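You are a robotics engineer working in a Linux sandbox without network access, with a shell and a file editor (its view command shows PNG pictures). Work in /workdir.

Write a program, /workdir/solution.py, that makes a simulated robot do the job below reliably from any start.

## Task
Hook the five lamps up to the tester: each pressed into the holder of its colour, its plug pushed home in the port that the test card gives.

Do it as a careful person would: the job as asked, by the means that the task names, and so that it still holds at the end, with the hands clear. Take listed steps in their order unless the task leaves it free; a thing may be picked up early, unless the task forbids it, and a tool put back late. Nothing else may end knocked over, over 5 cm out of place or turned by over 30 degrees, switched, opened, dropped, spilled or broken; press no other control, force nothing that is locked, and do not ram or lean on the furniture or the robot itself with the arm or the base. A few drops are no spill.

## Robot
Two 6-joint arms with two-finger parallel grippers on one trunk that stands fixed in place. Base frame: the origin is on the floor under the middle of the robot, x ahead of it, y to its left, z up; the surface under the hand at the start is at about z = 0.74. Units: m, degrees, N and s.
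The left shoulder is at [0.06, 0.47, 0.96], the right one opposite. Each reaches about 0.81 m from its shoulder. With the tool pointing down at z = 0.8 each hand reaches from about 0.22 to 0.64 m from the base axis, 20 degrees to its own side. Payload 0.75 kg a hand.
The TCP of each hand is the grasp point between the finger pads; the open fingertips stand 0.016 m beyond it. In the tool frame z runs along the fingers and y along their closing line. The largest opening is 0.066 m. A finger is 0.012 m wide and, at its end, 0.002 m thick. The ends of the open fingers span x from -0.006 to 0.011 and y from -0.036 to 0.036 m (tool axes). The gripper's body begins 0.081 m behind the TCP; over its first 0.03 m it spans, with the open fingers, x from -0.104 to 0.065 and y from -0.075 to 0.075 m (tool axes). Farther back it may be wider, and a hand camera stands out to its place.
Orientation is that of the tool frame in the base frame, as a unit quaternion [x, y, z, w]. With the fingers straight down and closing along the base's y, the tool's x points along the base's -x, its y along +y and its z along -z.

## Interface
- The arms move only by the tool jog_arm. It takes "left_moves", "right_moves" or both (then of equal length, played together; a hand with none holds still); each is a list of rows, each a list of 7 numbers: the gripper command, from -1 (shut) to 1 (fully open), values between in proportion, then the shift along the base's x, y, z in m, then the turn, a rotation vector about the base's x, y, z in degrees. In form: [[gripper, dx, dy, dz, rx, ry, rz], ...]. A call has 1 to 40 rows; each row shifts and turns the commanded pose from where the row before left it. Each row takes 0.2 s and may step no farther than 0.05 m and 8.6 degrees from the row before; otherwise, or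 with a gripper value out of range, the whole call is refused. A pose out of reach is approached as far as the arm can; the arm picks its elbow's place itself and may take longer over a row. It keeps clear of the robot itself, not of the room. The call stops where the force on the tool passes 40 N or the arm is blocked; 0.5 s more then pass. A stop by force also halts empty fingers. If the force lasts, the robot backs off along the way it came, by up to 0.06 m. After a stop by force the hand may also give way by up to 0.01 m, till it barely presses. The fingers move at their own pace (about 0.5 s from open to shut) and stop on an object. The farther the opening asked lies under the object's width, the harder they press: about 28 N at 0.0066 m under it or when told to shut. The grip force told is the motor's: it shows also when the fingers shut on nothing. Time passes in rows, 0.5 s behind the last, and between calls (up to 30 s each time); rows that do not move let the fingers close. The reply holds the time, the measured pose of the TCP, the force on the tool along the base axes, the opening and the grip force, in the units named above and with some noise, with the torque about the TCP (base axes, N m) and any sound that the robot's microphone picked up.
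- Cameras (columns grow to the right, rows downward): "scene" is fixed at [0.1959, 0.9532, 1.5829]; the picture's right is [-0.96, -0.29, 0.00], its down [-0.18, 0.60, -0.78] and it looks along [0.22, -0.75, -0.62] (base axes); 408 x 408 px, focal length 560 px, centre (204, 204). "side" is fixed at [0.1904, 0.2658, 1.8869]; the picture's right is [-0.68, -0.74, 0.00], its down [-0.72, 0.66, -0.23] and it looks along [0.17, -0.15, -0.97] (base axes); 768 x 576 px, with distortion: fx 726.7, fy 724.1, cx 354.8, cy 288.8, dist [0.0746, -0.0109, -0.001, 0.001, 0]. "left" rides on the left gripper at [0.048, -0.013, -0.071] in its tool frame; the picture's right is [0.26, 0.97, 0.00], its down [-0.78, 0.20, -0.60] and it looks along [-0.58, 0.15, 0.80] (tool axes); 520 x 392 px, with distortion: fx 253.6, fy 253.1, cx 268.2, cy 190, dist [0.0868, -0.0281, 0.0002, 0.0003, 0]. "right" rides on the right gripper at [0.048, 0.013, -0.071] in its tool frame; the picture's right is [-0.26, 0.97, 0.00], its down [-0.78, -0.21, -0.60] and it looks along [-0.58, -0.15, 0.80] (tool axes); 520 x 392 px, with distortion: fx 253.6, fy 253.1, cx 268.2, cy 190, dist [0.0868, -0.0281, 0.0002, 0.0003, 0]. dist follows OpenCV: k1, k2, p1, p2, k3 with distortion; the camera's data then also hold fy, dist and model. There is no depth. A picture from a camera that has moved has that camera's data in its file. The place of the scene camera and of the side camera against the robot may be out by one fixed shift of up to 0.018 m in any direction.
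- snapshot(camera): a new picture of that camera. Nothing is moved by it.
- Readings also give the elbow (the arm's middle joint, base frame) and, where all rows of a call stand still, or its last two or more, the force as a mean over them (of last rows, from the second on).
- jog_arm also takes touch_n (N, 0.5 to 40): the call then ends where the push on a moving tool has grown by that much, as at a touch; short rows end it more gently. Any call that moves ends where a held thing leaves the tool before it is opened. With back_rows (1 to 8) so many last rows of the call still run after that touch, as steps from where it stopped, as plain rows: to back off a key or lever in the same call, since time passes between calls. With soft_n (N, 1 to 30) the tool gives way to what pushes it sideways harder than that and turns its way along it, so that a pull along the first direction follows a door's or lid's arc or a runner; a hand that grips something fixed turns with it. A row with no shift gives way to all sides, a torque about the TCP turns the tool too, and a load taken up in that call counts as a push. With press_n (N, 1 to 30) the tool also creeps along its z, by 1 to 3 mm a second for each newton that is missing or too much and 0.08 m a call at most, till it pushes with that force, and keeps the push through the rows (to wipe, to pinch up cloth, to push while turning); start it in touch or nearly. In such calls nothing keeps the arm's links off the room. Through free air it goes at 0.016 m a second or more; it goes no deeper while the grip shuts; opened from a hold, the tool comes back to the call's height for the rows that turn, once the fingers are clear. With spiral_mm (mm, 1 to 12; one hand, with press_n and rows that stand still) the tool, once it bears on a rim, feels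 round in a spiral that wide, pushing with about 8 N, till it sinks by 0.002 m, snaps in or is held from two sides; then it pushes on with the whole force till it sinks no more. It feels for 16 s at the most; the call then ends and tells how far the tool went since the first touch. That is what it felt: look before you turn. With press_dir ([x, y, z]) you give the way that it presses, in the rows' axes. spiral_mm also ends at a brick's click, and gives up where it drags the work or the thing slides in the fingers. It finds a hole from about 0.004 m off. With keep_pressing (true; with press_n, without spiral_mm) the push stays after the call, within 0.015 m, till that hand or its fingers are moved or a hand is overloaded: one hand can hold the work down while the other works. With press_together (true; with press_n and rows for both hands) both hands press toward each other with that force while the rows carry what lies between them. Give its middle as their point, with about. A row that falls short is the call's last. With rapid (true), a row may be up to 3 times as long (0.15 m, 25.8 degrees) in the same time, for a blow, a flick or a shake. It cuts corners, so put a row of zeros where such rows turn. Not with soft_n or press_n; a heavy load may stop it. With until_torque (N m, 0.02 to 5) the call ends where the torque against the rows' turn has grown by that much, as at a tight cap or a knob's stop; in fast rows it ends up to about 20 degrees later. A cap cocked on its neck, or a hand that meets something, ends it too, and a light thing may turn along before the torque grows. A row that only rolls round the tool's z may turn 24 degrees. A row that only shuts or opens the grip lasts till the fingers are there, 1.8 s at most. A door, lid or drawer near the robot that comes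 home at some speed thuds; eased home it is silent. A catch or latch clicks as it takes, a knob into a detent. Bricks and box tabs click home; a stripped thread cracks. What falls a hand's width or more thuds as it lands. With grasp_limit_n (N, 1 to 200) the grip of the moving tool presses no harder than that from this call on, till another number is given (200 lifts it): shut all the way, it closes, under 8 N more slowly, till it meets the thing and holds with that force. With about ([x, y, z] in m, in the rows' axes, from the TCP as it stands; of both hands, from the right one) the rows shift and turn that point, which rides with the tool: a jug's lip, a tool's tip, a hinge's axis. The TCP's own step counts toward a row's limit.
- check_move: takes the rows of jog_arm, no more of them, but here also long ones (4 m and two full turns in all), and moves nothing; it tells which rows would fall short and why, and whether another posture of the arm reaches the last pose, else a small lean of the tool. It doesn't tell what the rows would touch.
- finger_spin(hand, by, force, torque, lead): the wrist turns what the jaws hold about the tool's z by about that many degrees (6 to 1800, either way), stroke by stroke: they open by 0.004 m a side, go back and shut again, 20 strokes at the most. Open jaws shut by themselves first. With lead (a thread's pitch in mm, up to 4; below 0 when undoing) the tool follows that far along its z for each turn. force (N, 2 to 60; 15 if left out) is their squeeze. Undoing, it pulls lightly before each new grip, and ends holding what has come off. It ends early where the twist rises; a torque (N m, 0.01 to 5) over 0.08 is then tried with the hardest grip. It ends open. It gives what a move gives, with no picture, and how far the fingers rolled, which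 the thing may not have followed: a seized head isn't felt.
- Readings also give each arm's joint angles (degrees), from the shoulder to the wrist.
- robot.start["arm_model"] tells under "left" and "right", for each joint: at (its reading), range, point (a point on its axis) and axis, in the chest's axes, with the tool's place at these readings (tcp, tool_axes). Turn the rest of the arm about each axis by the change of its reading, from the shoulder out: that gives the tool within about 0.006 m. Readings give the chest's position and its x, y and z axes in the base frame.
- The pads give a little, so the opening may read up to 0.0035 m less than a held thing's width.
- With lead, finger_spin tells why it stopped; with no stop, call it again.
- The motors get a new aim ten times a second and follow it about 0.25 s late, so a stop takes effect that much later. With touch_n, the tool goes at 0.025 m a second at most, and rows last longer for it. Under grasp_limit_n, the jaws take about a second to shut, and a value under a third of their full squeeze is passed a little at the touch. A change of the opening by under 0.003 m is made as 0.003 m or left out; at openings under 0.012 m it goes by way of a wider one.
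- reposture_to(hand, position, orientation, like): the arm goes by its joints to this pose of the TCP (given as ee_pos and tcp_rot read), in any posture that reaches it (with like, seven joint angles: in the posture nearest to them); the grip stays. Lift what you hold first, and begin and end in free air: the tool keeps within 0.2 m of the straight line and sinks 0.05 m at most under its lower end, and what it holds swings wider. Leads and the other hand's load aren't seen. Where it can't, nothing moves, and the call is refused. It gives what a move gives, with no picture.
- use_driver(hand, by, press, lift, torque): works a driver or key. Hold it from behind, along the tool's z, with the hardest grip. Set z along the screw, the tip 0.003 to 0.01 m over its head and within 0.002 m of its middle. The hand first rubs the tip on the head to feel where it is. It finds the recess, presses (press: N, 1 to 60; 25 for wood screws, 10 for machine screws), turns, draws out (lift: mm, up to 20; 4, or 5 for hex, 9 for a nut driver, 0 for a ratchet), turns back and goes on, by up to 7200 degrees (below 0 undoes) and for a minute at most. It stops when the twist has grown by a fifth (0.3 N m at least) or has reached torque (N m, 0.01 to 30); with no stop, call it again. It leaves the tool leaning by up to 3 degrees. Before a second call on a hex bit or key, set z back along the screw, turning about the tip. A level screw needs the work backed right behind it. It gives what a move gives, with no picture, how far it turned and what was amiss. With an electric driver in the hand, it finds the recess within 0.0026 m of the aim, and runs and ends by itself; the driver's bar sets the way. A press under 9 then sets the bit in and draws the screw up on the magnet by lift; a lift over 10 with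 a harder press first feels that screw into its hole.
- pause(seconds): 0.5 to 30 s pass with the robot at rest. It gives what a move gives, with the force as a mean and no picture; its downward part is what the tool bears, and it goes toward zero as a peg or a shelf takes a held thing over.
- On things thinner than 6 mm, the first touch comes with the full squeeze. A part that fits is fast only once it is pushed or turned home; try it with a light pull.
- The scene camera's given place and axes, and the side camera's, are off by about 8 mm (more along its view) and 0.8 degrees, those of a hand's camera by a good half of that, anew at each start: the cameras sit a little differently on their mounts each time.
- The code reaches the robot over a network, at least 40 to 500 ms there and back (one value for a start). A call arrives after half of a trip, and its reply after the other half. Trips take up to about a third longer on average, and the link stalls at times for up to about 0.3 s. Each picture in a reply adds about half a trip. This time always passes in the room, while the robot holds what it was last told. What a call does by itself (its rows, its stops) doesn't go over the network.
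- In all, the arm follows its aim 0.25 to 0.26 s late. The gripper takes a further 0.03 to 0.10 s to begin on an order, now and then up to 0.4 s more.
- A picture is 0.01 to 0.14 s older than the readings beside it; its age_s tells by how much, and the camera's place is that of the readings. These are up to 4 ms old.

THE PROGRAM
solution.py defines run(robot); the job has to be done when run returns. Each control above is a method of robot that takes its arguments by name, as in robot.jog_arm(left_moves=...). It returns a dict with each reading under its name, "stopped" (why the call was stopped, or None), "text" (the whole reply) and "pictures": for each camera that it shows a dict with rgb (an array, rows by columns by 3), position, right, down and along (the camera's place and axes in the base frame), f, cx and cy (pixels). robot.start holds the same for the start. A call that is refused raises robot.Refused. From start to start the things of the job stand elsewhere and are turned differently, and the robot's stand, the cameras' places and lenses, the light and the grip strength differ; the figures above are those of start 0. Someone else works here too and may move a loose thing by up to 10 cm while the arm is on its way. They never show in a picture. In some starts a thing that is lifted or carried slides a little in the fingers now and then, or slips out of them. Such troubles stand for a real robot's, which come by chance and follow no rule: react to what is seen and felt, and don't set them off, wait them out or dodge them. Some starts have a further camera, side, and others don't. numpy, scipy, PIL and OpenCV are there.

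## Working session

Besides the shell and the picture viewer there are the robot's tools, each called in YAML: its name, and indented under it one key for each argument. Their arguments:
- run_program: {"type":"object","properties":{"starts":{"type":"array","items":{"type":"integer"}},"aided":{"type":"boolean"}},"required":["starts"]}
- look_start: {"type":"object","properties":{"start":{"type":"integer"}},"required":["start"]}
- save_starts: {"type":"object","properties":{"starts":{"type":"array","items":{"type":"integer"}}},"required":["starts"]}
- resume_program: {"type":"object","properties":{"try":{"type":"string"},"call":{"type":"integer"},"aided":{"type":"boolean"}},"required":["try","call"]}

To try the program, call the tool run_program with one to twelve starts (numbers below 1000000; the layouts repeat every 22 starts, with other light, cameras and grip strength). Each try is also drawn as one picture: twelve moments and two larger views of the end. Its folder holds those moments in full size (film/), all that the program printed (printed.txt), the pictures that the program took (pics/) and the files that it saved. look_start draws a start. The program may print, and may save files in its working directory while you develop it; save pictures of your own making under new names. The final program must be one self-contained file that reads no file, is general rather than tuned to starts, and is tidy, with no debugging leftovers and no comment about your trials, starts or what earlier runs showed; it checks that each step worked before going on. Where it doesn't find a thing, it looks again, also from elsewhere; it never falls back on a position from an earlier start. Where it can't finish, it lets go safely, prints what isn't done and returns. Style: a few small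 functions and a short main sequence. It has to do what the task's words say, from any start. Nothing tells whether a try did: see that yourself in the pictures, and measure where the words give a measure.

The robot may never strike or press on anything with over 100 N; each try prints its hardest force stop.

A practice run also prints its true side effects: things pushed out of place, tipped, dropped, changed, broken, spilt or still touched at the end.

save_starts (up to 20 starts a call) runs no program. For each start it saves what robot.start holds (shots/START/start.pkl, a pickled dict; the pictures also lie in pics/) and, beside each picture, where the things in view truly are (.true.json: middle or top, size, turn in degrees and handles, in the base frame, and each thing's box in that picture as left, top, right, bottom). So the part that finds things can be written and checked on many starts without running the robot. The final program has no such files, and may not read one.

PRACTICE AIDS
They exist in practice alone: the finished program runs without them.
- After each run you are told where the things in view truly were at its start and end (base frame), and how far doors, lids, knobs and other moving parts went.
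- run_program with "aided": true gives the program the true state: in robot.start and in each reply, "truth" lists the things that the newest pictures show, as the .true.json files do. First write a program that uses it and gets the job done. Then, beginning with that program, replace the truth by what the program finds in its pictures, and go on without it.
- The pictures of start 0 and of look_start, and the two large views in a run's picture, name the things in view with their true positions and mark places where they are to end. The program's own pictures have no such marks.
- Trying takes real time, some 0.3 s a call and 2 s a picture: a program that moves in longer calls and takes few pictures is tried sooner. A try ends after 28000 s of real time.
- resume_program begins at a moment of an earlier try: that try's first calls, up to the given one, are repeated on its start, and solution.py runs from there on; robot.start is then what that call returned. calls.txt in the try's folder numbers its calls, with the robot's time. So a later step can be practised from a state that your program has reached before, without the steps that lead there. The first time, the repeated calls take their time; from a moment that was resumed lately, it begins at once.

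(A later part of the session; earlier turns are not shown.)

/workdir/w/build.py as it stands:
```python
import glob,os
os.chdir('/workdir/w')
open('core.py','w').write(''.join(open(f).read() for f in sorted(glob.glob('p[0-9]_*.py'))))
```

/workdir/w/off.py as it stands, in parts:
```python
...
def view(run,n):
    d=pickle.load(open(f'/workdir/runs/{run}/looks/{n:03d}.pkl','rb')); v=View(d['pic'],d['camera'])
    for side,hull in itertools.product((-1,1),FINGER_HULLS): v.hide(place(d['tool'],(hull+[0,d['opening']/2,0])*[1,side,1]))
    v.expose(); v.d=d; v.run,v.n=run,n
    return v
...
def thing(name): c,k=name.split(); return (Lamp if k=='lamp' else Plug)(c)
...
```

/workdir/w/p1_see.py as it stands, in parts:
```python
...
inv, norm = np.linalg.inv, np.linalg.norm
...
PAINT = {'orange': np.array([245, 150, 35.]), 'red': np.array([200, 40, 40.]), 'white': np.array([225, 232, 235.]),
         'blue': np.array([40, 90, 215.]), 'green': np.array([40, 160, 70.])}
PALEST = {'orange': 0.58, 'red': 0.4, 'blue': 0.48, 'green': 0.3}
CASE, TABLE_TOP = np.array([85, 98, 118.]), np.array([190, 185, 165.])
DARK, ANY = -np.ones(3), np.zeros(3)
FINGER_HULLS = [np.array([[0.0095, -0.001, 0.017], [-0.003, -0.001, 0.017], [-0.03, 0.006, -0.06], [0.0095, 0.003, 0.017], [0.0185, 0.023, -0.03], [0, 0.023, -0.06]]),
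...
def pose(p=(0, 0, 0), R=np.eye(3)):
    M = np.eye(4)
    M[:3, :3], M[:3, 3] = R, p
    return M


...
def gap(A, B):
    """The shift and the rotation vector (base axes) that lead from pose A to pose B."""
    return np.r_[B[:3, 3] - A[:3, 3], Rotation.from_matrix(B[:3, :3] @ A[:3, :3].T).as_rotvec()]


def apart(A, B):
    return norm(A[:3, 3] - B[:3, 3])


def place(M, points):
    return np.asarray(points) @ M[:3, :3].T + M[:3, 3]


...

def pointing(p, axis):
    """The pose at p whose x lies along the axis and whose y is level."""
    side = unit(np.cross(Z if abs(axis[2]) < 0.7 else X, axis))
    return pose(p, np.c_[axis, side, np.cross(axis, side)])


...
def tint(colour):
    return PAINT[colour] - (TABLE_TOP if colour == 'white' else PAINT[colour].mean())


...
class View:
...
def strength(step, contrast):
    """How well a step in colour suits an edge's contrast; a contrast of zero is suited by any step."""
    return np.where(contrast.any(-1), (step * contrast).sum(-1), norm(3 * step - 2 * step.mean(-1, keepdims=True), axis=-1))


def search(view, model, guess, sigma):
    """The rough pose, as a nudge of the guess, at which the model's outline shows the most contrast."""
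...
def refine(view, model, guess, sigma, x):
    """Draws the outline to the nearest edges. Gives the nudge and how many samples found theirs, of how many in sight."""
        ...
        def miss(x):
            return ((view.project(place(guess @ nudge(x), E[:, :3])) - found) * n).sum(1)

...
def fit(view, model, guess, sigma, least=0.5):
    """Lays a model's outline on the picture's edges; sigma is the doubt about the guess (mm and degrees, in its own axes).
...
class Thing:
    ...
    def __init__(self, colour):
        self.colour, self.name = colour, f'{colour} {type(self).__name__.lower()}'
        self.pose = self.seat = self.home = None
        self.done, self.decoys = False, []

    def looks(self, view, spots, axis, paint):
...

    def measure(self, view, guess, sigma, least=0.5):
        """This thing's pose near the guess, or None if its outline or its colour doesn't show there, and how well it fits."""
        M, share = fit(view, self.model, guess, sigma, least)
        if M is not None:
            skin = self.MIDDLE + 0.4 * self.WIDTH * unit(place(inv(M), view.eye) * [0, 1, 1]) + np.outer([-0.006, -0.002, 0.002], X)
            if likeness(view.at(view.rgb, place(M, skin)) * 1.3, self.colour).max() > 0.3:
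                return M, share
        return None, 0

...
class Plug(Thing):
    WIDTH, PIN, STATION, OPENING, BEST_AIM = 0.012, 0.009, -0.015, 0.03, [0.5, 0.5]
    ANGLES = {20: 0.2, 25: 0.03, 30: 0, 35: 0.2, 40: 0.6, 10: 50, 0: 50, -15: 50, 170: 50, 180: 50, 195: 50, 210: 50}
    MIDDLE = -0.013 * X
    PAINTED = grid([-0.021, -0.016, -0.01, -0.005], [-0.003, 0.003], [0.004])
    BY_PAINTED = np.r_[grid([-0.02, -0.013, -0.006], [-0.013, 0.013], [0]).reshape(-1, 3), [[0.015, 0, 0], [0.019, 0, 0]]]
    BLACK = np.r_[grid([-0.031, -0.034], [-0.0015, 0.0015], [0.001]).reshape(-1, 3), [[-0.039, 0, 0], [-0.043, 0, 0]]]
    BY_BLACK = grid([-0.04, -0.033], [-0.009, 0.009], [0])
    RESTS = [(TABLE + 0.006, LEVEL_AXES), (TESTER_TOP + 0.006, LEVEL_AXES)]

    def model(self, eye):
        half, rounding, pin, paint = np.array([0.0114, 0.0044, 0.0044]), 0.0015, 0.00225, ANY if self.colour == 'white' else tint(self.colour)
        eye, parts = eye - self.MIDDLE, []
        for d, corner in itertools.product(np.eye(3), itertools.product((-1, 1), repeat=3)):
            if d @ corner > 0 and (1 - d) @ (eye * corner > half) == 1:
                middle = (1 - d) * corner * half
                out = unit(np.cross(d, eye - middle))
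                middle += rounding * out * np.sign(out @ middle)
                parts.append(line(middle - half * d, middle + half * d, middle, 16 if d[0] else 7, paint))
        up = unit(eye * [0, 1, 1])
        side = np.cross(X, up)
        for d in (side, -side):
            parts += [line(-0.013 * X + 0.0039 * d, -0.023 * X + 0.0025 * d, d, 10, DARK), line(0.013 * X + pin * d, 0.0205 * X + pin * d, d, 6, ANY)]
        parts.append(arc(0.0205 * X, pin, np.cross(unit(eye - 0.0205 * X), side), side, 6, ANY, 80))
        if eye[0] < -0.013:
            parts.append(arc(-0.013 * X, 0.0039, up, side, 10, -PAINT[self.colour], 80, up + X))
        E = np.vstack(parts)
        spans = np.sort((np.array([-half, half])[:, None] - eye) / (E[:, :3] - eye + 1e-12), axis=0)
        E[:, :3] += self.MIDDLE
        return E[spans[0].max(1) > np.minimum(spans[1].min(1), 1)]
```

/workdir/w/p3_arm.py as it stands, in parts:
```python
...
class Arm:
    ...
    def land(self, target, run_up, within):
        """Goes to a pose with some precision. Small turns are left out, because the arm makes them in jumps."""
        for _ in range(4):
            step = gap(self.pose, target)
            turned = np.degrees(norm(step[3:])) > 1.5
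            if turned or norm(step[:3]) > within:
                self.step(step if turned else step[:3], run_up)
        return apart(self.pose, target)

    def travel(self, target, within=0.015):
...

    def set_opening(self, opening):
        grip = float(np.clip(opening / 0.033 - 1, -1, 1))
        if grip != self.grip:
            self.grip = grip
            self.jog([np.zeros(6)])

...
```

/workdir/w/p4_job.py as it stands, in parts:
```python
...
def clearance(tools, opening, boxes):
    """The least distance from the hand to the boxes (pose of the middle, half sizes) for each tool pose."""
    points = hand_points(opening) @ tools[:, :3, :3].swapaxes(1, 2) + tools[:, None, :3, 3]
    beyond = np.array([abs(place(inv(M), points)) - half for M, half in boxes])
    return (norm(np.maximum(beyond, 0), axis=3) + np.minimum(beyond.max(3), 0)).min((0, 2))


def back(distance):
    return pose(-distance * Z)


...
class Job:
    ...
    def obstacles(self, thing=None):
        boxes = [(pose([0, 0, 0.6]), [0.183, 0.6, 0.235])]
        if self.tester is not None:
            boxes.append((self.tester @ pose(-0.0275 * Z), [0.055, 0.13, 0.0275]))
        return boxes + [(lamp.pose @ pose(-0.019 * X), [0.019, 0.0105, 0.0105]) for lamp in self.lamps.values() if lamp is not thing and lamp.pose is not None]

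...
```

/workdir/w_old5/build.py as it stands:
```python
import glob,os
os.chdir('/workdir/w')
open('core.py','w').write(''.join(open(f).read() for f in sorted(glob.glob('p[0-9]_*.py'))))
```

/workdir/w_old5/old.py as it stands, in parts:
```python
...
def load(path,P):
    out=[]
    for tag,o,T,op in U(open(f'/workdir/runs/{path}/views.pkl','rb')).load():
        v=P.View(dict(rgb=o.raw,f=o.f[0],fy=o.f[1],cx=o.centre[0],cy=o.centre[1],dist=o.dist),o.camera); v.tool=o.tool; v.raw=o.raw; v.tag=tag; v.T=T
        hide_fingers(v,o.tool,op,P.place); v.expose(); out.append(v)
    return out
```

```bash
cd /workdir/w; cat p4_job.py
```

```text
# ---------------------------------------------------------------- planning

def hand_points(opening):
    """Points along the gripper's outermost edges, in the tool's frame."""
    y = opening / 2
    edges = [([-0.004, y + 0.001, 0.017], [-0.028, y + 0.008, -0.06]), ([0.01, y + 0.002, 0.017], [0.02, y + 0.026, -0.03]),
             ([0.02, y + 0.026, -0.03], [0.02, 0.078, -0.075]), ([0.02, 0.078, -0.075], [-0.035, 0.078, -0.075]),
             ([-0.035, 0.078, -0.075], [-0.11, 0.02, -0.075]), ([0.03, 0.015, -0.055], [0.07, 0.025, -0.07]), ([0.07, 0.025, -0.07], [0.045, 0.03, -0.2])]
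    half = np.vstack([np.linspace(a, b, 6) for a, b in edges])
    return np.vstack([half, half * [1, -1, 1]])


def clearance(tools, opening, boxes):
    """The least distance from the hand to the boxes (pose of the middle, half sizes) for each tool pose."""
    points = hand_points(opening) @ tools[:, :3, :3].swapaxes(1, 2) + tools[:, None, :3, 3]
    beyond = np.array([abs(place(inv(M), points)) - half for M, half in boxes])
    return (norm(np.maximum(beyond, 0), axis=3) + np.minimum(beyond.max(3), 0)).min((0, 2))


def back(distance):
    return pose(-distance * Z)


def upright(M):
    return M[2, 0] < -0.7


def in_socket(goal):
    return goal[2, 3] > -0.04


class Move:
    """One hand's way of taking a thing to a goal in the tester's frame: the angle of its grip, and its roll at either end."""

    def __init__(self, cost, arm, goal, angle, pick_roll, put_roll):
        self.cost, self.arm, self.goal, self.angle = cost, arm, goal, angle
        self.pick_roll, self.put_roll = turn('X', pick_roll), turn('X', put_roll)

    def grip(self, thing):
        return self.pick_roll @ thing.grip(self.angle, not upright(thing.pose))


class Job:
    ROLLS = np.arange(-180, 180, 10)

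    def __init__(self, robot):
        self.arms = [Arm(robot, side) for side in ('left', 'right')]
        self.lamps, self.plugs = ({colour: kind(colour) for colour in PAINT} for kind in (Lamp, Plug))
        self.things = [*self.lamps.values(), *self.plugs.values()]
        self.tester = self.colours = None

    def obstacles(self, thing=None):
        boxes = [(pose([0, 0, 0.6]), [0.183, 0.6, 0.235])]
        if self.tester is not None:
            boxes.append((self.tester @ pose(-0.0275 * Z), [0.055, 0.13, 0.0275]))
        return boxes + [(lamp.pose @ pose(-0.019 * X), [0.019, 0.0105, 0.0105]) for lamp in self.lamps.values() if lamp is not thing and lamp.pose is not None]

    def grip_costs(self, arm, thing, M, lying):
        """The cost of holding the thing at pose M, for each of its grips and each roll about its axis."""
        rolls = np.array([M @ turn('X', roll) for roll in self.ROLLS])
        tools = (rolls @ np.array([thing.grip(angle, lying) for angle in thing.ANGLES])[:, None]).reshape(-1, 4, 4)
        table = (pose([0.4, 0, min(TABLE, M[2, 3] - 0.006) - 0.11]), [1, 1, 0.1])
        room = clearance(tools, thing.OPENING, self.obstacles(thing) + [table])
        askew = tools[:, 2, 1] / (0.25 if M[2, 3] < TABLE + 0.018 else 0.7)
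        cost = arm.strain(tools) + 0.5 * arm.strain(tools @ back(0.09)) + 0.6 * np.exp(np.minimum(-room / 0.004, 5)) + askew ** 2
        return (cost + 100 * (tools[:, 2, 2] > -0.45)).reshape(len(thing.ANGLES), -1)

    def best_move(self, thing, start, goal):
        """The easiest way for one hand to take the thing from a pose to a goal. A lamp's lead should end up towards the robot."""
        liking = np.minimum(list(thing.ANGLES.values()), 50 if in_socket(goal) else 0.3)[:, None, None]
        first, last = self.ROLLS[:, None], self.ROLLS
        twist = upright(start) * ((first / 60) ** 4 + ((last - first) / 70) ** 2) + upright(goal) * (last / 110) ** 2
        corners = 100 * isinstance(thing, Plug) * (first % 90)
        moves = []
        for arm in self.arms:
            pick, put = (self.grip_costs(arm, thing, M, not upright(start)) for M in (start, self.tester @ goal))
            cost = pick[:, :, None] + put[:, None] + liking + twist + corners
            a, i, j = np.unravel_index(cost.argmin(), cost.shape)
            moves.append(Move(cost.min(), arm, goal, list(thing.ANGLES)[a], self.ROLLS[i], self.ROLLS[j]))
        return min(moves, key=lambda move: move.cost)

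    def by_way_of(self, thing, stop, home):
        """The first of two moves that take a thing home with a stop on the way, at the cost of both."""
        move = self.best_move(thing, thing.pose, stop)
        move.cost += 1 + self.best_move(thing, self.tester @ stop, home).cost
        return move

    def stops(self, thing):
        """Where a thing can be put down for another grip: in a free holder, or on the table in front of the tester."""
        taken = [lamp.seat for lamp in self.lamps.values() if lamp.seat is not None]
        holders = [holder(k) for k in range(5) if isinstance(thing, Lamp) and all(apart(holder(k), seat) > 0.01 for seat in taken)]
        spots = [pose([-0.14, y, thing.WIDTH / 2 - 0.055]) @ turn('Z', yaw) for y in (-0.08, 0, 0.08) for yaw in (-50, 0, 50)]
        return holders + ([] if upright(thing.pose) else spots)

    def plan(self, thing, home):
        moves = [self.best_move(thing, thing.pose, home)]
        if moves[0].cost > 2:
            moves += [self.by_way_of(thing, stop, home) for stop in self.stops(thing)]
        return min(moves, key=lambda move: move.cost)

    def order(self, ports):
        """The order of the colours that leaves a free holder for each hand-over, and few leads hanging over ports still to be used."""
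        homes, costs = {colour: k for k, colour in enumerate(self.colours)}, {}
        for (colour, lamp), k in itertools.product(self.lamps.items(), range(5)):
            home = holder(homes[colour])
            costs[colour, k] = 0 if lamp.pose is None else (self.best_move(lamp, lamp.pose, home) if k == homes[colour] else self.by_way_of(lamp, holder(k), home)).cost

        def cost(order):
            free = [{homes[colour] for colour in order[i:]} for i in range(5)]
            return sum(min(costs[colour, k] for k in empty) + 0.5 * (ports[colour] not in empty) for colour, empty in zip(order, free))
        return min(itertools.permutations(self.colours), key=cost)

    # ------------------------------------------------------------ looking

    def use(self, arm):
        for other in self.arms:
            if other is not arm and apart(other.pose, other.rest) > 0.05:
                other.travel(other.rest, 0.03)
        return arm

    def overlook(self, spot, arms=None, distance=0.18):
        """A picture of a spot, taken by the hand that gets there most easily."""
        leans = grid(np.arange(-75, 76, 15), [0, 10, 20, 30, 40]).reshape(-1, 2)
        tools = np.array([pose(spot) @ leaning(*lean) @ pose([0.04, 0, -distance]) for lean in leans])
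        liking = norm((leans - [0, 12]) / [60, 35], axis=1) ** 2 + np.exp(np.minimum(-clearance(tools, 0.066, self.obstacles()) / 0.015, 5))
        arm, costs = min(((arm, arm.strain(tools) + liking) for arm in arms or self.arms), key=lambda item: item[1].min())
        if arm.held is None:
            arm.grip = 1.0
        self.use(arm).travel(tools[costs.argmin()], 0.03)
        return arm.look()

    def see_tester(self, view, doubt):
        """Measures the tester anew, and with it what sits in it; tells whether it shows."""
        model, sigma = tester_model(self.colours), [doubt] * 3 + [doubt / 3] * 3
        M, share = fit(view, model, self.tester, sigma, 0.4)
        guess = spot_tester(view, self.colours)[0] if share < 0.65 else None
        if guess is not None:
            M, _ = max((M, share), fit(view, model, guess, [7, 7, 7, 2, 2, 2], 0.4), key=lambda item: item[1])
        if M is not None:
            self.tester = M
            for thing in self.things:
                thing.pose = thing.pose if thing.seat is None else M @ thing.seat
        return M is not None

    def find_tester(self, arms=None):
        middle = np.array([0.5, -0.03, TESTER_TOP]) if self.tester is None else self.tester[:3, 3]
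        for shift in ([0, 0], [0.06, -0.1], [0.06, 0.1], [-0.05, -0.1], [-0.05, 0.1], [0.1, 0], [-0.1, 0]):
            view = self.overlook(middle + [*shift, 0] + 0.03 * X, arms, 0.22)
            guess, colours = spot_tester(view, self.colours)
            if guess is not None:
                self.tester, self.colours = guess, colours
                if self.see_tester(view, 7):
                    return view
        raise Setback('the tester was not found')

    def read_card(self):
        """The port (from 0) for each colour. The fingers hide part of the card, so its two columns are read from different places."""
        colours = digits = None
        for ahead, side in itertools.product((0.12, 0.07, 0.17), (-0.13, 0.13, -0.2, 0.2, -0.06, 0.06)):
            if (digits if side < 0 else colours) is None:
                view = self.overlook(self.tester[:3, 3] + [ahead, side, 0], distance=0.22)
                faces = [card_face(view, self.tester, yaw) for yaw in (0, -10, 10, -20, 20)]
                sure, reading = max((read_digits(*face) for face in faces), key=lambda item: item[0])
                digits = digits or (reading if sure > 0.45 else None)
                colours = colours or next(filter(None, (read_dots(*face) for face in faces)), None)
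        if not (colours and digits):
            raise Setback('the test card could not be read')
        return dict(zip(colours, digits))

    def see_seated(self, view, thing):
        """How far short of home the thing sits in its socket; None if it doesn't show there."""
        M, _ = thing.measure(view, self.tester @ thing.seat, [4, 1.5, 1.5, 3, 3, 3])
        if M is not None:
            thing.pose = M
            return -(inv(self.tester @ thing.seat) @ M)[0, 3]

    def sight(self, view, thing, reach=1.0):
        """Looks for a thing in a picture: in its socket, if it has one, or else within reach of where it was."""
        if thing.seat is not None and self.see_seated(view, thing) is not None:
            return True
        lamp, last = self.lamps[thing.colour], thing.pose

        def allowed(spots, level):
            x, y, _ = place(inv(self.tester), spots).T
            ok = (norm(spots - view.eye, axis=1) < 0.4) & (((abs(x) < 0.065) & (abs(y) < 0.14)) == (level > TESTER_TOP))
            if thing is not lamp and lamp.pose is not None:
                ok &= (x < 0.08) & (norm(spots - lamp.pose[:3, 3], axis=1) < LEAD + 0.05)
                ok &= norm(np.cross(unit(spots - view.eye), place(lamp.pose, lamp.MIDDLE) - view.eye), axis=1) > 0.025
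            for decoy in thing.decoys:
                ok &= norm(spots - decoy, axis=1) > 0.025
            return ok if last is None else ok & (norm(spots - last[:3, 3], axis=1) < reach)
        best, stood = 0, thing is lamp and (last is None or upright(last))
        for score, guess in thing.candidates(view, allowed)[:4]:
            if upright(guess) and stood and last is not None:
                guess = pose(guess[:3, 3], last[:3, :3])
            M, share = thing.measure(view, guess, [5, 5, 5, 1, 3, 3] if upright(guess) else [4, 4, 5, 4, 4, 8])
            merit = share * score * (1 if upright(guess) == stood else 0.6)
            if merit > max(best, 0.2):
                best, thing.pose, thing.seat = merit, M, None
        return best > 0

    def see_held(self, view, thing, arm):
        """Measures how the thing sits in the fingers, where it may have slid or tipped."""
        pivot, fits = pose(thing.STATION * X), []
        for angle in (0, -14, 14, -28, 28):
            fits.append(thing.measure(view, arm.pose @ arm.held @ pivot @ turn('Y', angle) @ inv(pivot), [3, 0.4, 2, 1, 5, 1]))
            if fits[-1][1] > 0.75:
                break
        M, _ = max(fits, key=lambda item: item[1])
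        if M is None:
            raise Setback(f'the {thing.name} does not show in the fingers')
        arm.held = inv(arm.pose) @ M

    def survey(self):
        """Looks over the table until each lamp has shown, and where the plugs lie."""
        y = self.tester[1, 3]
        first = [[0.57, y - 0.27], [0.3, y - 0.15], [0.3, y + 0.2], [0.57, y + 0.3]]
        for i, spot in enumerate(first + sorted(AREA, key=lambda spot: abs(spot[0] - 0.55))):
            if i >= len(first) and all(lamp.pose is not None for lamp in self.lamps.values()):
                return
            view = self.overlook([*spot, TABLE + 0.02], distance=0.22)
            for thing in self.things:
                if thing.pose is None:
                    self.sight(view, thing)

    def find(self, thing):
        """Looks for a thing where it should be, then farther and farther away."""
        lamp = self.lamps[thing.colour]
        expected = self.tester[:2, 3] - [0.2, 0] if thing.pose is None else thing.pose[:2, 3]
        if thing is not lamp and lamp.pose is not None:
            way = expected - lamp.pose[:2, 3]
            expected = lamp.pose[:2, 3] + unit(way) * min(norm(way), LEAD - 0.06)
        for spot in [expected] + sorted(AREA, key=lambda spot: norm(spot - expected))[:14]:
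            view = self.overlook([*spot, TABLE + 0.02])
            self.see_tester(view, 9)
            if self.sight(view, thing):
                return
        raise Setback(f'the {thing.name} was not found')

    # ------------------------------------------------------------ handling

    def approach(self, thing, home):
        """Brings a hand to where it can take the thing, and plans anew on what it sees from there."""
        move = self.plan(thing, home)
        for _ in range(4):
            if move.cost > 12:
                raise Setback(f'no hand can get at the {thing.name}')
            arm = self.use(move.arm)
            arm.grip = thing.OPENING / 0.033 - 1
            arm.travel(thing.pose @ move.grip(thing) @ back(0.09))
            view = arm.look()
            self.see_tester(view, 7)
            if not self.sight(view, thing, 0.15):
                raise Setback(f'the {thing.name} is not where it was')
            for lamp in self.lamps.values():
                if lamp is not thing and lamp.seat is None and lamp.pose is not None and apart(lamp.pose, thing.pose) < 0.15:
                    self.sight(view, lamp, 0.15)
            move = self.plan(thing, home)
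            step = gap(arm.pose, thing.pose @ move.grip(thing) @ back(0.09))
            if move.arm is arm and norm(step[:3]) < 0.045 and norm(step[3:]) < 0.5:
                return move
        raise Setback(f'the {thing.name} could not be made out')

    def pick(self, thing, move):
        arm, grip = move.arm, move.grip(thing)
        run_up = arm.run_up((thing.pose @ grip)[:3, 2], 0.014)
        arm.land(thing.pose @ grip @ back(0.033), run_up, 0.006)
        M, _ = thing.measure(arm.look(), thing.pose, [4, 4, 4, 1, 2, 2] if upright(thing.pose) else [4, 4, 4, 2, 2, 5])
        if M is None:
            raise Setback(f'the {thing.name} does not show from near by')
        thing.pose = M
        if arm.land(M @ grip, run_up, 0.0018) > 0.005:
            raise Setback(f'the fingers did not get round the {thing.name}')
        arm.set_opening(0)
        if abs(arm.opening + 0.001 - thing.WIDTH) > 0.003:
            arm.set_opening(thing.OPENING)
            raise Setback(f'the {thing.name} was not gripped')
        grip = inv(move.pick_roll) @ grip
        grip[[0, 2], 3] = (inv(M @ move.pick_roll) @ arm.pose)[[0, 2], 3]
        arm.held = inv(grip)

    def lift(self, thing, move):
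        """Draws the thing out of its socket or off the table. A lamp whose plug lies too near the robot then tows it clear."""
        arm, plug = move.arm, self.plugs[thing.colour]
        arm.jog(split(-0.045 * thing.pose[:3, 0] if upright(thing.pose) or thing.seat is not None else 0.045 * Z, 0.008))
        thing.seat = None
        if thing is not plug and plug.pose is not None and plug.pose[0, 3] < 0.245:
            arm.travel(pose([0.53, plug.pose[1, 3], 1.0], (self.tester @ move.goal @ move.put_roll @ inv(arm.held))[:3, :3]), 0.03)
            plug.pose[0, 3] = 0.28

    def aim(self, thing, move, distance):
        """The tool's pose that has the pin this far before its socket."""
        return self.tester @ move.goal @ move.put_roll @ pose(-(thing.PIN + distance) * X) @ inv(move.arm.held)

    def carry(self, thing, move):
        """Carries the thing to the tester, by way of a place from which the hand can see all of it."""
        arm = move.arm
        for _ in range(3):
            arm.travel(pose(place(self.tester, [-0.015, move.goal[1, 3], 0]), self.aim(thing, move, 0)[:3, :3]) @ back(0.12))
            view, before = arm.look(), self.tester
            if not self.see_tester(view, 8):
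                self.find_tester([arm])
            elif apart(before, self.tester) < 0.035:
                self.see_held(view, thing, arm)
                return arm.go(pose(0.035 * Z) @ self.aim(thing, move, 0.02), 0.02)
        raise Setback('the tester could not be made out')

    def line_up(self, thing, move, beside):
        """Brings the pin just before its socket, or as far beside that as asked, by looking at both."""
        arm = move.arm
        run_up = arm.run_up((self.tester @ move.goal)[:3, 0], 0.006)
        for _ in range(3):
            before = self.aim(thing, move, 0.008)
            if arm.strain(before[None])[0] > 3:
                raise Setback(f'the {thing.name} sits askew in the fingers')
            arm.land(before, run_up, 0.003)
            view = arm.look()
            if not self.see_tester(view, 3):
                raise Setback('the tester does not show from near by')
            self.see_held(view, thing, arm)
            step = gap(arm.pose, self.aim(thing, move, 0.008))
            if norm(step[:3]) < 0.004 and norm(step[3:]) < np.radians(3):
                break
        for _ in range(4):
            miss = np.r_[-0.002, beside] - self.tip(thing, move)
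            if norm(miss * [0.5, 1, 1]) > 0.001:
                arm.step((self.tester @ move.goal)[:3, :3] @ miss * (1 if norm(miss) > 0.0015 else 0.7), run_up)

    def tip(self, thing, move):
        """Where the pin's tip is, in the socket's frame."""
        return place(inv(self.tester @ move.goal) @ move.arm.pose @ move.arm.held, thing.PIN * X)

    def push(self, thing, move, home):
        """Moves the pin in gently; tells whether it went in. At its home it is then pushed harder step by step, and has to snap in
        before the hand has gone so far that the tester must be sliding."""
        arm, way, load = move.arm, (self.tester @ move.goal)[:3, 0], 4.5
        arm.snapped = False
        arm.jog(split(0.008 * way, 0.003) + split(arm.give(load * way), 0.006))
        entered, aimed = self.tip(thing, move)[0] > 0.0042, 0.006
        with contextlib.suppress(Setback):
            while entered and home and not arm.snapped and load < 30 and self.tip(thing, move)[0] < thing.PIN + 0.008:
                gone = max(self.tip(thing, move)[0] - aimed, 0)
                arm.jog(split(arm.give((load + 2.5) * way) - arm.give(load * way) + np.r_[gone * way, 0, 0, 0], 0.006))
                load, aimed = load + 2.5, aimed + gone
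            arm.jog(split(-arm.give(load * way), 0.006))
        return arm.snapped or entered and not home

    def let_go(self, arm):
        arm.held = None
        arm.set_opening(arm.opening + 0.018)
        arm.jog(split(gap(arm.pose, arm.pose @ back(0.06)), 0.015))

    def set_down(self, arm, M):
        """Lowers what the hand holds to a pose on the table, and lets go."""
        arm.travel(pose(0.025 * Z) @ M @ inv(arm.held))
        arm.land(pose(0.004 * Z) @ M @ inv(arm.held), arm.run_up(-Z, 0.006), 0.003)
        self.let_go(arm)

    def put(self, thing, move):
        """Puts the thing down on the table or into a socket, as the move's goal is."""
        arm = move.arm
        if not in_socket(move.goal):
            thing.pose = self.tester @ move.goal
            return self.set_down(arm, thing.pose @ move.put_roll)
        self.carry(thing, move)
        for beside in 0.001 * (thing.BEST_AIM + np.array([[0, 0], [0, 0], [-1.2, -0.5], [1.2, -0.5], [0, -1.5], [0, 1.2]])):
            self.line_up(thing, move, beside)
            if self.push(thing, move, move.goal is thing.home):
                thing.seat = move.goal @ move.put_roll @ (inv(move.pick_roll) if upright(move.goal) else np.eye(4))
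                thing.pose, thing.done = self.tester @ thing.seat, move.goal is thing.home
                return self.let_go(arm)
            arm.jog(split(-(0.025 + max(self.tip(thing, move)[0], 0)) * (self.tester @ move.goal)[:3, 0], 0.008))
        raise Setback(f'the {thing.name} did not go into its socket')

    def recover(self, thing):
        """After a setback, what is still held is set down in front of the tester."""
        for arm in self.arms:
            if arm.held is not None:
                with contextlib.suppress(Setback):
                    if arm.opening > 0.006:
                        M = arm.pose @ arm.held
                        arm.jog(split(-0.025 * M[:3, 0], 0.008))
                        x, y, _ = place(self.tester, [-0.15, np.sign(arm.shoulder[1]) * 0.05, 0])
                        self.set_down(arm, pose([x, y, TABLE + 0.012], M[:3, :3]))
                thing.pose, thing.seat, arm.held = pose([*arm.pose[:2, 3], TABLE]), None, None
            with contextlib.suppress(Setback):
                arm.set_opening(max(0.033 * (arm.grip + 1), 0.03))

    def mount(self, thing):
        """Takes a thing home, in as many moves and attempts as that needs."""
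        lost = isinstance(thing, Plug) or thing.pose is None
        for _ in range(7):
            if thing.done:
                break
            try:
                if lost:
                    self.find(thing)
                move = self.approach(thing, thing.home)
                self.pick(thing, move)
                self.lift(thing, move)
                self.put(thing, move)
                lost = False
            except Setback as setback:
                print(f'{setback}; trying again')
                self.recover(thing)
                lost = True

    def check(self):
        """Takes back the mark 'done' from each thing that doesn't show at home, from any of several places."""
        doubted = [thing for thing in self.things if thing.done]
        for spot in ([-0.07, 0.06, 0], [-0.07, -0.06, 0], [-0.11, 0, 0], [-0.02, 0.12, 0], [-0.02, -0.12, 0]):
            if doubted:
                view = self.overlook(place(self.tester, spot), distance=0.15)
                if not self.see_tester(view, 9):
                    view = self.find_tester()
                doubted = [thing for thing in doubted if not abs(self.see_seated(view, thing) or 1) < 0.004]
        for thing in doubted:
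            thing.done = False


AREA = list(grid([0.25, 0.37, 0.49, 0.61], np.arange(-0.45, 0.46, 0.15)).reshape(-1, 2))


def run(robot):
    job = Job(robot)
    try:
        job.find_tester()
        ports = job.read_card()
        for k, colour in enumerate(job.colours):
            job.lamps[colour].home, job.plugs[colour].home = holder(k), port(ports[colour])
        job.survey()
        order = job.order(ports)
        for _ in range(2):
            for colour in order:
                job.mount(job.lamps[colour])
                job.mount(job.plugs[colour])
            job.check()
            if all(thing.done for thing in job.things):
                break
    except Setback as setback:
        print(setback)
    with contextlib.suppress(Setback):
        job.use(None)
    missing = [thing.name for thing in job.things if not thing.done]
    print('Not done: ' + ', '.join(missing) if missing else 'All five lamps are hooked up.')
```

```bash
cd /workdir/w; cat p2_card.py; cat t37.py; echo ------; cat t38.py; echo -----; cat off.py; echo ----; cat ls.py; cat lg.py; cat lk.py
```

```text
# ---------------------------------------------------------------- the card

DIGITS = """
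..####  .####.  .####.  ...##.  ######
######  ##..##  ##..##  ..###.  ##....
######  ##..##  ##..##  ..###.  ##....
...###  ....##  ....##  .####.  #####.
...###  ...###  ..###.  .#.##.  ##..##
...###  ..###.  ....##  ##.##.  ....##
...###  .###..  ##..##  ######  ##..##
...###  ###...  ##..##  ######  ##..##
...###  ######  .####.  ...##.  .####.
"""


def card_face(view, tester, yaw):
    """The picture as if taken square on to a card that leans behind the tester, a pixel to the millimetre, and where it is not hidden."""
    M = pose([tester[0, 3] + 0.135, tester[1, 3], TABLE]) @ turn('ZY', yaw, 30)
    uv = view.project(place(M, grid([0], np.arange(0.4, -0.4, -0.001), np.arange(0.4, -0.08, -0.001))[0].swapaxes(0, 1)))
    return sample(view.rgb, uv), sample(view.free, uv) > 0.9


def blobs(mask):
    _, labels, stats, middles = cv2.connectedComponentsWithStats(mask.astype(np.uint8))
    return [(*stats[i], middles[i], labels[y:y + h, x:x + w] == i) for i, (x, y, w, h, area) in enumerate(stats) if i and area > 40]


def column_error(points, rows):
    """How far points are from standing in these rows of an evenly spaced column, as a share of the spacing."""
    slope, start = np.polyfit(rows, points, 1)
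    return norm(points - start - np.outer(rows, slope), axis=1).max() / norm(slope) if 30 < slope[1] < 90 and abs(slope[0]) < 0.6 * slope[1] else 1


def read_dots(face, seen):
    """The colours of the rows from the top down, or None. The white dot is told by the place that the others leave for it."""
    paper, dots = (likeness(face * 1.3, 'white') > 0.5) | ~seen, []
    for colour in PALEST:
        rounds = [(middle, colour) for x, y, w, h, area, middle, _ in blobs((likeness(face, colour) > 0.5) & seen)
                  if 15 < min(w, h) and max(w, h) < 65 and area > 0.65 * w * h and paper[[y, y, y + h - 1, y + h - 1], [x, x + w - 1] * 2].sum() > 2]
        dots += rounds[:1]
    if len(dots) < 4:
        return None
    dots.sort(key=lambda dot: dot[0][1])
    points, colours = np.array([dot[0] for dot in dots]), [dot[1] for dot in dots]
    for white in range(5):
        rows = np.delete(np.arange(5), white)
        x, y = np.polyval(np.polyfit(rows, points, 1), white).round().astype(int)
        patch = np.s_[max(y - 8, 0):y + 9, max(x - 8, 0):x + 9]
        if column_error(points, rows) < 0.15 and paper[patch].mean() > 0.9:
            return colours[:white] + ['white'] + colours[white:] if seen[patch].any() else None


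def read_digits(face, seen):
    """How sure the reading is, and the port numbers from the top down: the last glyph of each row, matched with the digits."""
    grey = face.mean(2)
    ink = (grey < 0.55 * cv2.blur(cv2.dilate(grey, np.ones((31, 31))), (15, 15))) | ~seen
    shapes = np.array([[[c == '#' for c in word] for word in row.split()] for row in DIGITS.strip().split('\n')], np.float32).swapaxes(0, 1)
    shapes = unit((shapes - shapes.mean((1, 2), keepdims=True)).reshape(5, -1))
    glyphs = []
    for x, y, w, h, _, middle, mask in blobs(ink):
        band = ink[y + h // 4:y + h - h // 4]
        if 15 < h < 55 and 0.2 * h < w < 0.9 * h and x > h and band[:, x - h:x].mean() > 0.1 and not band[:, x + w:x + w + h // 3].any():
            small = cv2.resize(mask.astype(np.float32), (6, 9), interpolation=cv2.INTER_AREA).ravel()
            glyphs.append((np.array([x + w, y + h / 2]), shapes @ unit(small - small.mean())))
    best = (0, None)
    for five in itertools.combinations(sorted(sorted(glyphs, key=lambda g: -g[1].max())[:12], key=lambda g: g[0][1]), 5):
        if column_error(np.array([g[0] for g in five]), np.arange(5)) < 0.2:
            match = np.array([g[1] for g in five])
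            rows, digits = linear_sum_assignment(-match)
            best = max(best, (match[rows, digits].min(), list(digits)), key=lambda item: item[0])
    return best
from t36 import *
P=dict(lift=0,k=5,it=(5,3,2,2),cap=25)
def nearest_edges(view, uv, n, contrast, reach):
    s = np.arange(-reach - 1, reach + 1.01, 0.5)
    profile = sample(view.rgb, uv[:, None] + s[:, None] * n[:, None])
    slope = strength(profile[:, :-2] - profile[:, 2:], contrast[:, None])
    if P['lift']: slope=slope*np.maximum(P['lift']/(profile.mean((1,2))+20),1)[:,None]
    a, b, c = slope[:, :-2], slope[:, 1:-1], slope[:, 2:]
    merit = np.where((b >= a) & (b > c), np.minimum(b, 40) * np.exp(-0.5 * (s[2:-2] / reach) ** 2), 0)
    k, i = np.arange(len(uv)), merit.argmax(1)
    a, b, c = a[k, i], b[k, i], c[k, i]
    return s[2:-2][i] + 0.25 * (a - c) / np.minimum(a - 2 * b + c, -1e-6), b * (merit.max(1) > 0)
def refine(view, model, guess, sigma, x):
    for reach in P['it']:
        E, uv, n, seen = outline(view, model, guess @ nudge(x))
        offset, slope = nearest_edges(view, uv, n, E[:, 9:], reach)
        found = uv + offset[:, None] * n
        trust = np.minimum(slope / P['cap'], 1) * (seen & (slope > 5))
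        def miss(x): return ((view.project(place(guess @ nudge(x), E[:, :3])) - found) * n).sum(1)
        J=None
        for _ in range(3):
            r = miss(x)
            if J is None: J = np.stack([(miss(x + d) - r) / 1e-5 for d in 1e-5 * np.eye(6)], 1)
            w = P.get('w',1)*trust / (1 + (P['k'] * r / reach) ** 2)
            x = x - np.linalg.solve(J.T @ (J * w[:, None]) + np.diag(sigma ** -2), J.T @ (w * r) + x / sigma ** 2)
    return x, int(((trust > 0) & (abs(miss(x)) < 1.2)).sum()), int(seen.sum())
core.refine=refine
if __name__=='__main__':
  evaluate('now')
  P.update(lift=130); evaluate('lift')
  P.update(k=2.5,w=3,it=(6,4,3,2,2)); evaluate('lift k2.5 w3')
------
from t37 import *
import t36
t36.E[:]=[d for d in E if d['kind']!='held' and 'plug' in d['name']]
def fit2(view, model, guess, sigma, least=0.5, ks=(-.07,.07), pen=1):
    sigma = np.r_[np.divide(sigma[:3], 1000), np.radians(sigma[3:])]
    def merit(result): return result[1] - pen*norm(result[0] / sigma) ** 2
    results = [refine(view, model, guess, sigma, x) for x in (np.zeros(6), search(view, model, guess, sigma))]
    x=max(results,key=merit)[0]; ray=np.r_[place(inv(guess),view.eye)-x[:3],0,0,0]
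    results+=[refine(view,model,guess,sigma,x+k*ray) for k in ks]
    x, hits, seen = max(results, key=merit)
    return guess @ nudge(x) if hits >= max(least * seen, 20) else None, hits / (seen + 5)
P.update(lift=130,k=3.5,w=2,it=(5,3,2,2)); evaluate('k3.5 w2 restarts',lambda t,v,g,d:fit2(v,t.model,g,d['sigma']))
P.update(lift=130,k=3.5,w=2,it=(5,3,2,2)); evaluate('wide',lambda t,v,g,d:fit2(v,t.model,g,[8,4,6,2,2,5]))
P.update(lift=130,k=3.5,w=4,it=(5,3,2,2,2)); evaluate('wide w4 stiff angles',lambda t,v,g,d:fit2(v,t.model,pointing(g[:3,3],unit(g[:3,0]*[1,1,0])),[8,4,6,1,1.5,5]))
-----
"""offline helpers"""
import sys,glob,pickle,re,time; sys.path.insert(0,'/workdir/w')
import core,dev
from core import *
from dev import mm,ps,draw
from mont import mont
def view(run,n):
    d=pickle.load(open(f'/workdir/runs/{run}/looks/{n:03d}.pkl','rb')); v=View(d['pic'],d['camera'])
    for side,hull in itertools.product((-1,1),FINGER_HULLS): v.hide(place(d['tool'],(hull+[0,d['opening']/2,0])*[1,side,1]))
    v.expose(); v.d=d; v.run,v.n=run,n
    return v
def canvas(v,z=2): return cv2.resize((255*(np.clip(v.d['pic']['rgb']/255.*v.rgb.mean()/v.d['pic']['rgb'].mean(),0,1))**.8).astype(np.uint8)[...,::-1],None,fx=z,fy=z,interpolation=cv2.INTER_CUBIC)
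def crop(v,model,M,centre=None,r=55,z=3):
    im=canvas(v,z); 
    if M is not None and model: draw(v,model,M,im,z)
    c=(v.project(M[:3,3] if centre is None else centre)*z).astype(int); im=cv2.copyMakeBorder(im,*[r*z]*4,0); c=np.clip(c,0,[520*z,392*z])
    return im[c[1]:c[1]+2*r*z,c[0]:c[0]+2*r*z]
def fits(run): return pickle.load(open(f'/workdir/runs/{run}/fits.pkl','rb'))
def thing(name): c,k=name.split(); return (Lamp if k=='lamp' else Plug)(c)
def truth(v,name):
    c,k=name.split(); return v.d['truth'].get(c+(' plate lamp' if k=='lamp' else ' lamp plug'))
def true_tester(v):
    T=v.d['truth'].get('lamp tester'); return T and pose([*T['centre'][:2],TESTER_TOP])@turn('Z',(T['yaw']+180)%180-90)
def runs(p): return sorted(d.split('/')[-1] for d in glob.glob('/workdir/runs/'+p))
----
"""ls.py RUN [from to]: one line per mount"""
import sys,glob,re
for d in sorted(glob.glob('/workdir/runs/'+sys.argv[1])):
  a,b=(int(sys.argv[2]),int(sys.argv[3])) if len(sys.argv)>3 else (0,99999); print('\n##',d[-11:],end=''); n=''; last=None
  for l in open(d+'/log.txt'):
    try: c=int(l[:4])
    except ValueError: print(l.rstrip()); continue
    t=re.sub(' +',' ',l[10:].strip()); o=None
    if t.startswith('#'): n=t.split()[0]
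    if not a<=c<=b: continue
    w=t.split()
    if t.startswith('mount ='): o=f'\n{c}{n} {w[2]} {w[3]}:'
    elif t.startswith('approach'): g=re.search(r'goal \((-?\d+),(-?\d+)',t); o=f"{w[2][0].upper()}{float(w[4]):.1f}/{w[6]}"+('>tab' if int(g[1])<-100 else f'>{3-round(int(g[2])/48)}')
    elif t.startswith('push'): o=w[1]+w[2][:-3]
    elif 'SETBACK' in t: o=n+'!'+' '.join(w[-3:])+';'
    elif 'out of reach' in t: o='body' if 'body' in t else 'reach'; o=None if last==o else o
    elif t.startswith(('check ->','cpu','Traceback')): o='\n'+str(c)+' '+t
    if o: print(o,end=' '); last=o
"""lg.py RUN [from to [level]]  level 0 key events, 1 + looks & good fits, 2 all"""
import sys,glob,re
for d in sorted(glob.glob('/workdir/runs/'+sys.argv[1])):
  a,b=(int(sys.argv[2]),int(sys.argv[3])) if len(sys.argv)>3 else (0,99999); lv=int(sys.argv[4]) if len(sys.argv)>4 else 0
  n=''
  for l in open(d+'/log.txt'):
    try: c=int(l[:4])
    except ValueError: print(l.rstrip()); continue
    t=re.sub(' +',' ',l[10:].strip())
    if t.startswith('#'): n=t.split()[0]
    if not a<=c<=b or 'joints allow' in t and '|' not in t: continue
    t=re.sub(r"\w+ joints allow[^|]*\|?",'',t)
    t=re.sub(r"stops so far[^|]*\|?",'',t); t=t.replace('(the readings are from after the stop)','').replace('the commanded pose is now the measured one','reset')
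    if t.strip()=='>': continue
    if lv<2 and (t.startswith('fit') and 'FAIL' in t and 'tester' not in t): continue
    if lv<2 and t.startswith('shift'): continue
    if lv<1 and (t.startswith(('fit','#','land','plan','see_held','see_seated','pick','find_tester','read_card','survey','recover','mount (done','> heard: snap','order')) or t=='pick' or re.match(r'(find \w+ \w+|press \d+ N)$',t)): continue
    print(c,n if lv<1 else '',t[:170])
"""lk.py RUN scale cols n n n -> m2.png"""
import sys,glob,cv2; sys.path.insert(0,'/workdir/w')
from mont import mont
d=glob.glob('/workdir/runs/'+sys.argv[1])[0]; sc=float(sys.argv[2])/2
mont([cv2.resize(cv2.imread(f'{d}/looks/{int(n):03d}.jpg'),None,fx=sc,fy=sc,interpolation=cv2.INTER_AREA) for n in sys.argv[4:]],int(sys.argv[3]),'/workdir/w/m2.png',sys.argv[4:])
```

View /workdir/start0/pics/000_side.png

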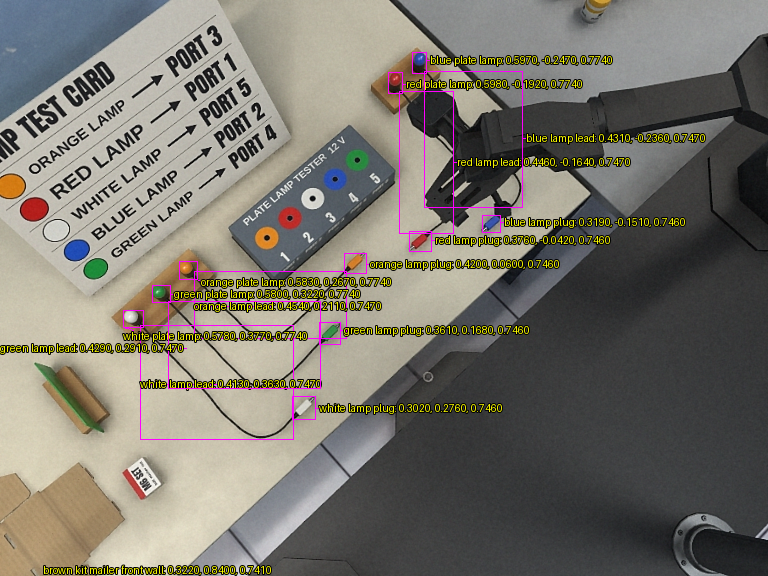

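```bash
cd /workdir; for d in runs/027_*; do echo $d; grep -n -B4 "was stopped" $d/log.txt | grep -v "fit \|^--" | cut -c1-230 | sed 's/  */ /g' | head -16; done; python3 - <<'E'
import json,glob
seen=set()
for s in range(22):
    for f in sorted(glob.glob(f'/workdir/shots/{s}/pics/*.true.json')):
        d=json.load(open(f)); d=d if isinstance(d,list) else d.get('things',d)
        T=[t for t in d if t['name']=='lamp tester']
        if T: print(s,T[0]['centre'][:2],round((T[0]['yaw']+180)%180-90),end=' | '); break
E
```

```text
runs/027_start10
146- 74 188 pick -> opening 0.0197 off [-1.1 -0.0 2.1 0.0 0.0 0.0]
147- 75 190 set_down 
148- 79 200 land -> off [0.8 0.3 -1.5 -0.1 -0.1 0.0]
149- 80 201 > stopped in row 1 (right hand): the force on the tool passed its limit at 52 N (the readings are from after the stop); the commanded pose is now the measured one
150: 80 201 !! SETBACK the right arm was stopped
772- 456 1077 #108 look right [ 311. -190. 791.] [ 54. 19. 124. -26. 27. 57.]
774- 460 1087 land -> off [-0.3 -1.0 -2.8 0.2 0.5 0.3]
775- 461 1088 > stopped in row 1 (right hand): the force on the tool passed its limit at 48 N (the readings are from after the stop); the commanded pose is now the measured one
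776: 461 1088 !! SETBACK the right arm was stopped
2312-1614 3544 land -> off [0.6 2.2 -1.0 -0.1 0.2 0.2]
2313-1615 3544 #329 look right [ 530. -143. 791.] [29. 55. 56. 19. 68. 98.]
2315-1618 3551 > stopped in row 8 (right hand): the force on the tool passed its limit at 40 N (the readings are from after the stop); the commanded pose is now the measured one
2316:1618 3551 !! SETBACK the right arm was stopped
2329-1624 3569 land -> off [2.5 1.0 3.7 0.2 -0.8 -0.3]
2330-1625 3569 #332 look right [ 527. -141. 786.] [29. 55. 56. 20. 68. 97.]
2332-1628 3576 > stopped in row 8 (right hand): the force on the tool passed its limit at 40 N (the readings are from after the stop); the commanded pose is now the measured one
runs/027_start3
runs/027_start5
279- 177 463 #47 look left [263. -4. 787.] [ 62. 46. 74. 13. 63. -113.]
281- 181 473 land -> off [-1.1 -0.3 -2.8 -0.4 -0.3 -0.3]
282- 182 474 > stopped in row 1 (left hand): the force on the tool passed its limit at 48 N (the readings are from after the stop); the commanded pose is now the measured one
283: 182 474 !! SETBACK the left arm was stopped
1477-1065 2723 land -> off [-0.8 -0.6 0.0 0.1 -0.0 -0.0]
1478-1066 2723 #224 look right [ 254. -307. 791.] [ 37. 13. 134. 6. 43. 13.]
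1480-1068 2728 > stopped in row 8 (right hand): the force on the tool passed its limit at 59 N (the readings are from after the stop); the commanded pose is now the measured one
1481:1068 2728 !! SETBACK the right arm was stopped
1 [0.496, -0.068] 4 | 3 [0.521, -0.002] -17 | 4 [0.491, -0.154] 8 | 5 [0.427, -0.018] -6 | 6 [0.507, -0.058] -12 | 9 [0.533, -0.059] -15 | 15 [0.501, 0.01] -5 | 17 [0.487, 0.051] 9 | 19 [0.504, -0.041] -12 | 
```

```bash
cd /workdir; rm -rf w_old6; mkdir w_old6; cp w/p?_*.py w/dev.py w_old6/; cd w; python3 - <<'E'
import re
def sub(path, a, b):
    s=open(path).read(); assert s.count(a)==1,(path,a,s.count(a)); open(path,'w').write(s.replace(a,b))
p='p1_see.py'
sub(p,"CASE, TABLE_TOP = np.array([85, 98, 118.]), np.array([190, 185, 165.])\nDARK, ANY = -np.ones(3), np.zeros(3)","CASE, DARK, ANY = np.array([85, 98, 118.]), -np.ones(3), np.zeros(3)")
sub(p,"return PAINT[colour] - (TABLE_TOP if colour == 'white' else PAINT[colour].mean())","return ANY if colour == 'white' else PAINT[colour] - PAINT[colour].mean()")
sub(p,"    slope = strength(profile[:, :-2] - profile[:, 2:], contrast[:, None])\n","    slope = strength(profile[:, :-2] - profile[:, 2:], contrast[:, None]) * np.maximum(130 / (profile.mean((1, 2)) + 20), 1)[:, None]\n")
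sub(p,"""        for _ in range(3):
            r = miss(x)
            J = np.stack([(miss(x + d) - r) / 1e-5 for d in 1e-5 * np.eye(6)], 1)
            w = trust / (1 + (5 * r / reach) ** 2)
""","""        J = (np.stack([miss(x + d) for d in 1e-5 * np.eye(6)], 1) - miss(x)[:, None]) / 1e-5
        for _ in range(3):
            r = miss(x)
            w = 2 * trust / (1 + (3.5 * r / reach) ** 2)
""")
sub(p,"""    results = [refine(view, model, guess, sigma, x) for x in (np.zeros(6), search(view, model, guess, sigma))]
    x, hits, seen = max(results, key=lambda result: result[1] - norm(result[0] / sigma) ** 2)
""","""
    def best(*starts):
        return max((refine(view, model, guess, sigma, x) for x in starts), key=lambda result: result[1] - norm(result[0] / sigma) ** 2)
    x = best(np.zeros(6), search(view, model, guess, sigma))[0]
    nearer = 0.07 * np.r_[place(inv(guess), view.eye) - x[:3], 0, 0, 0]
    x, hits, seen = best(x, x + nearer, x - nearer)
""")
sub(p,"half, rounding, pin, paint = np.array([0.0114, 0.0044, 0.0044]), 0.0015, 0.00225, ANY if self.colour == 'white' else tint(self.colour)","half, rounding, pin = np.array([0.0114, 0.0044, 0.0044]), 0.0015, 0.00225")
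sub(p,"16 if d[0] else 7, paint))","16 if d[0] else 7, tint(self.colour)))")
sub(p,"0.012, 0.009, -0.015, 0.03, [0.5, 0.5]","0.012, 0.009, -0.017, 0.03, [0.5, 0.5]")
sub(p,"        self.done, self.decoys = False, []\n","        self.done = False\n")
sub(p,"""    def measure(self, view, guess, sigma, least=0.5):""","""    def measure(self, view, guess, sigma):""")
sub(p,"M, share = fit(view, self.model, guess, sigma, least)","M, share = fit(view, self.model, guess, sigma)")

p='p3_arm.py'
sub(p,'''        """Goes to a pose with some precision. Small turns are left out, because the arm makes them in jumps."""
        for _ in range(4):
            step = gap(self.pose, target)
            turned = np.degrees(norm(step[3:])) > 1.5
            if turned or norm(step[:3]) > within:
                self.step(step if turned else step[:3], run_up)
        return apart(self.pose, target)
''','''        """Goes to a pose with some precision, or to just above what is in the way. Small turns are left out, because the arm makes them in jumps."""
        for attempt in range(4):
            step, height = gap(self.pose, target), self.pose[2, 3]
            turned = np.degrees(norm(step[3:])) > 1.5
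            if turned or norm(step[:3]) > within:
                self.step(step if turned else step[:3], run_up)
                if attempt and step[2] < -0.0015 and abs(self.pose[2, 3] - height) < 0.0004:
                    self.step((0.001 - 2 * step[2]) * Z, run_up)
                    break
        return apart(self.pose, target)
''')
sub(p,'''    def set_opening(self, opening):''','''    def boxes(self):
        """The room that the hand takes up, as boxes."""
        return [(self.pose @ pose([0, 0, -0.03]), [0.02, 0.035, 0.045]), (self.pose @ pose([-0.02, 0, -0.1]), [0.09, 0.078, 0.025]),
                (self.pose @ back(0.18), [0.045, 0.045, 0.07])]

    def set_opening(self, opening):''')
sub('p1_see.py','''def pointing(p, axis):''','''def back(distance):
    return pose(-distance * Z)


def pointing(p, axis):''')

p='p4_job.py'
sub(p,'''def back(distance):
    return pose(-distance * Z)


''','''def crowding(room, scale):
    return np.exp(np.minimum(-room / scale, 5))


''')
sub(p,'''        boxes = [(pose([0, 0, 0.6]), [0.183, 0.6, 0.235])]
        if self.tester is not None:
            boxes.append((self.tester @ pose(-0.0275 * Z), [0.055, 0.13, 0.0275]))
''','''        """The robot's body, the tester, the card, the other lamps and a hand that is busy, as boxes."""
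        boxes = [(pose([0, 0, 0.6]), [0.192, 0.6, 0.243])] + [box for arm in self.arms if arm.held is not None for box in arm.boxes() if thing is None]
        if self.tester is not None:
            boxes.append((self.tester @ pose(-0.0275 * Z), [0.055, 0.13, 0.0275]))
''')
sub(p,"0.6 * np.exp(np.minimum(-room / 0.004, 5))","0.6 * crowding(room, 0.004)")
sub(p,"np.exp(np.minimum(-clearance(tools, 0.066, self.obstacles()) / 0.015, 5))","crowding(clearance(tools, 0.066, self.obstacles()), 0.015)")
sub(p,"""            for decoy in thing.decoys:
                ok &= norm(spots - decoy, axis=1) > 0.025
""","")
E
python3 build.py; grep -n "tint(" p?_*.py | cut -c1-150
```

```text
p1_see.py:97:def tint(colour):
p1_see.py:110:    return ramp(unit(hue) @ unit(tint(colour)), 0.9, 0.96) * ramp(richness - PALEST[colour], 0, 0.2)
p1_see.py:379:            parts += [line(body * d, body * d + neck, d, 12, DARK), line(dome * d + neck, dome * d + crown, d, 4, tint(self.colour))]
p1_see.py:385:        return np.vstack(parts + [arc(crown + k * k * e, dome * np.sqrt(1 - k * k), np.cross(unit(e), b), b, 24, tint(self.colour), 85)]
p1_see.py:406:                parts.append(line(middle - half * d, middle + half * d, middle, 16 if d[0] else 7, tint(self.colour)))
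```

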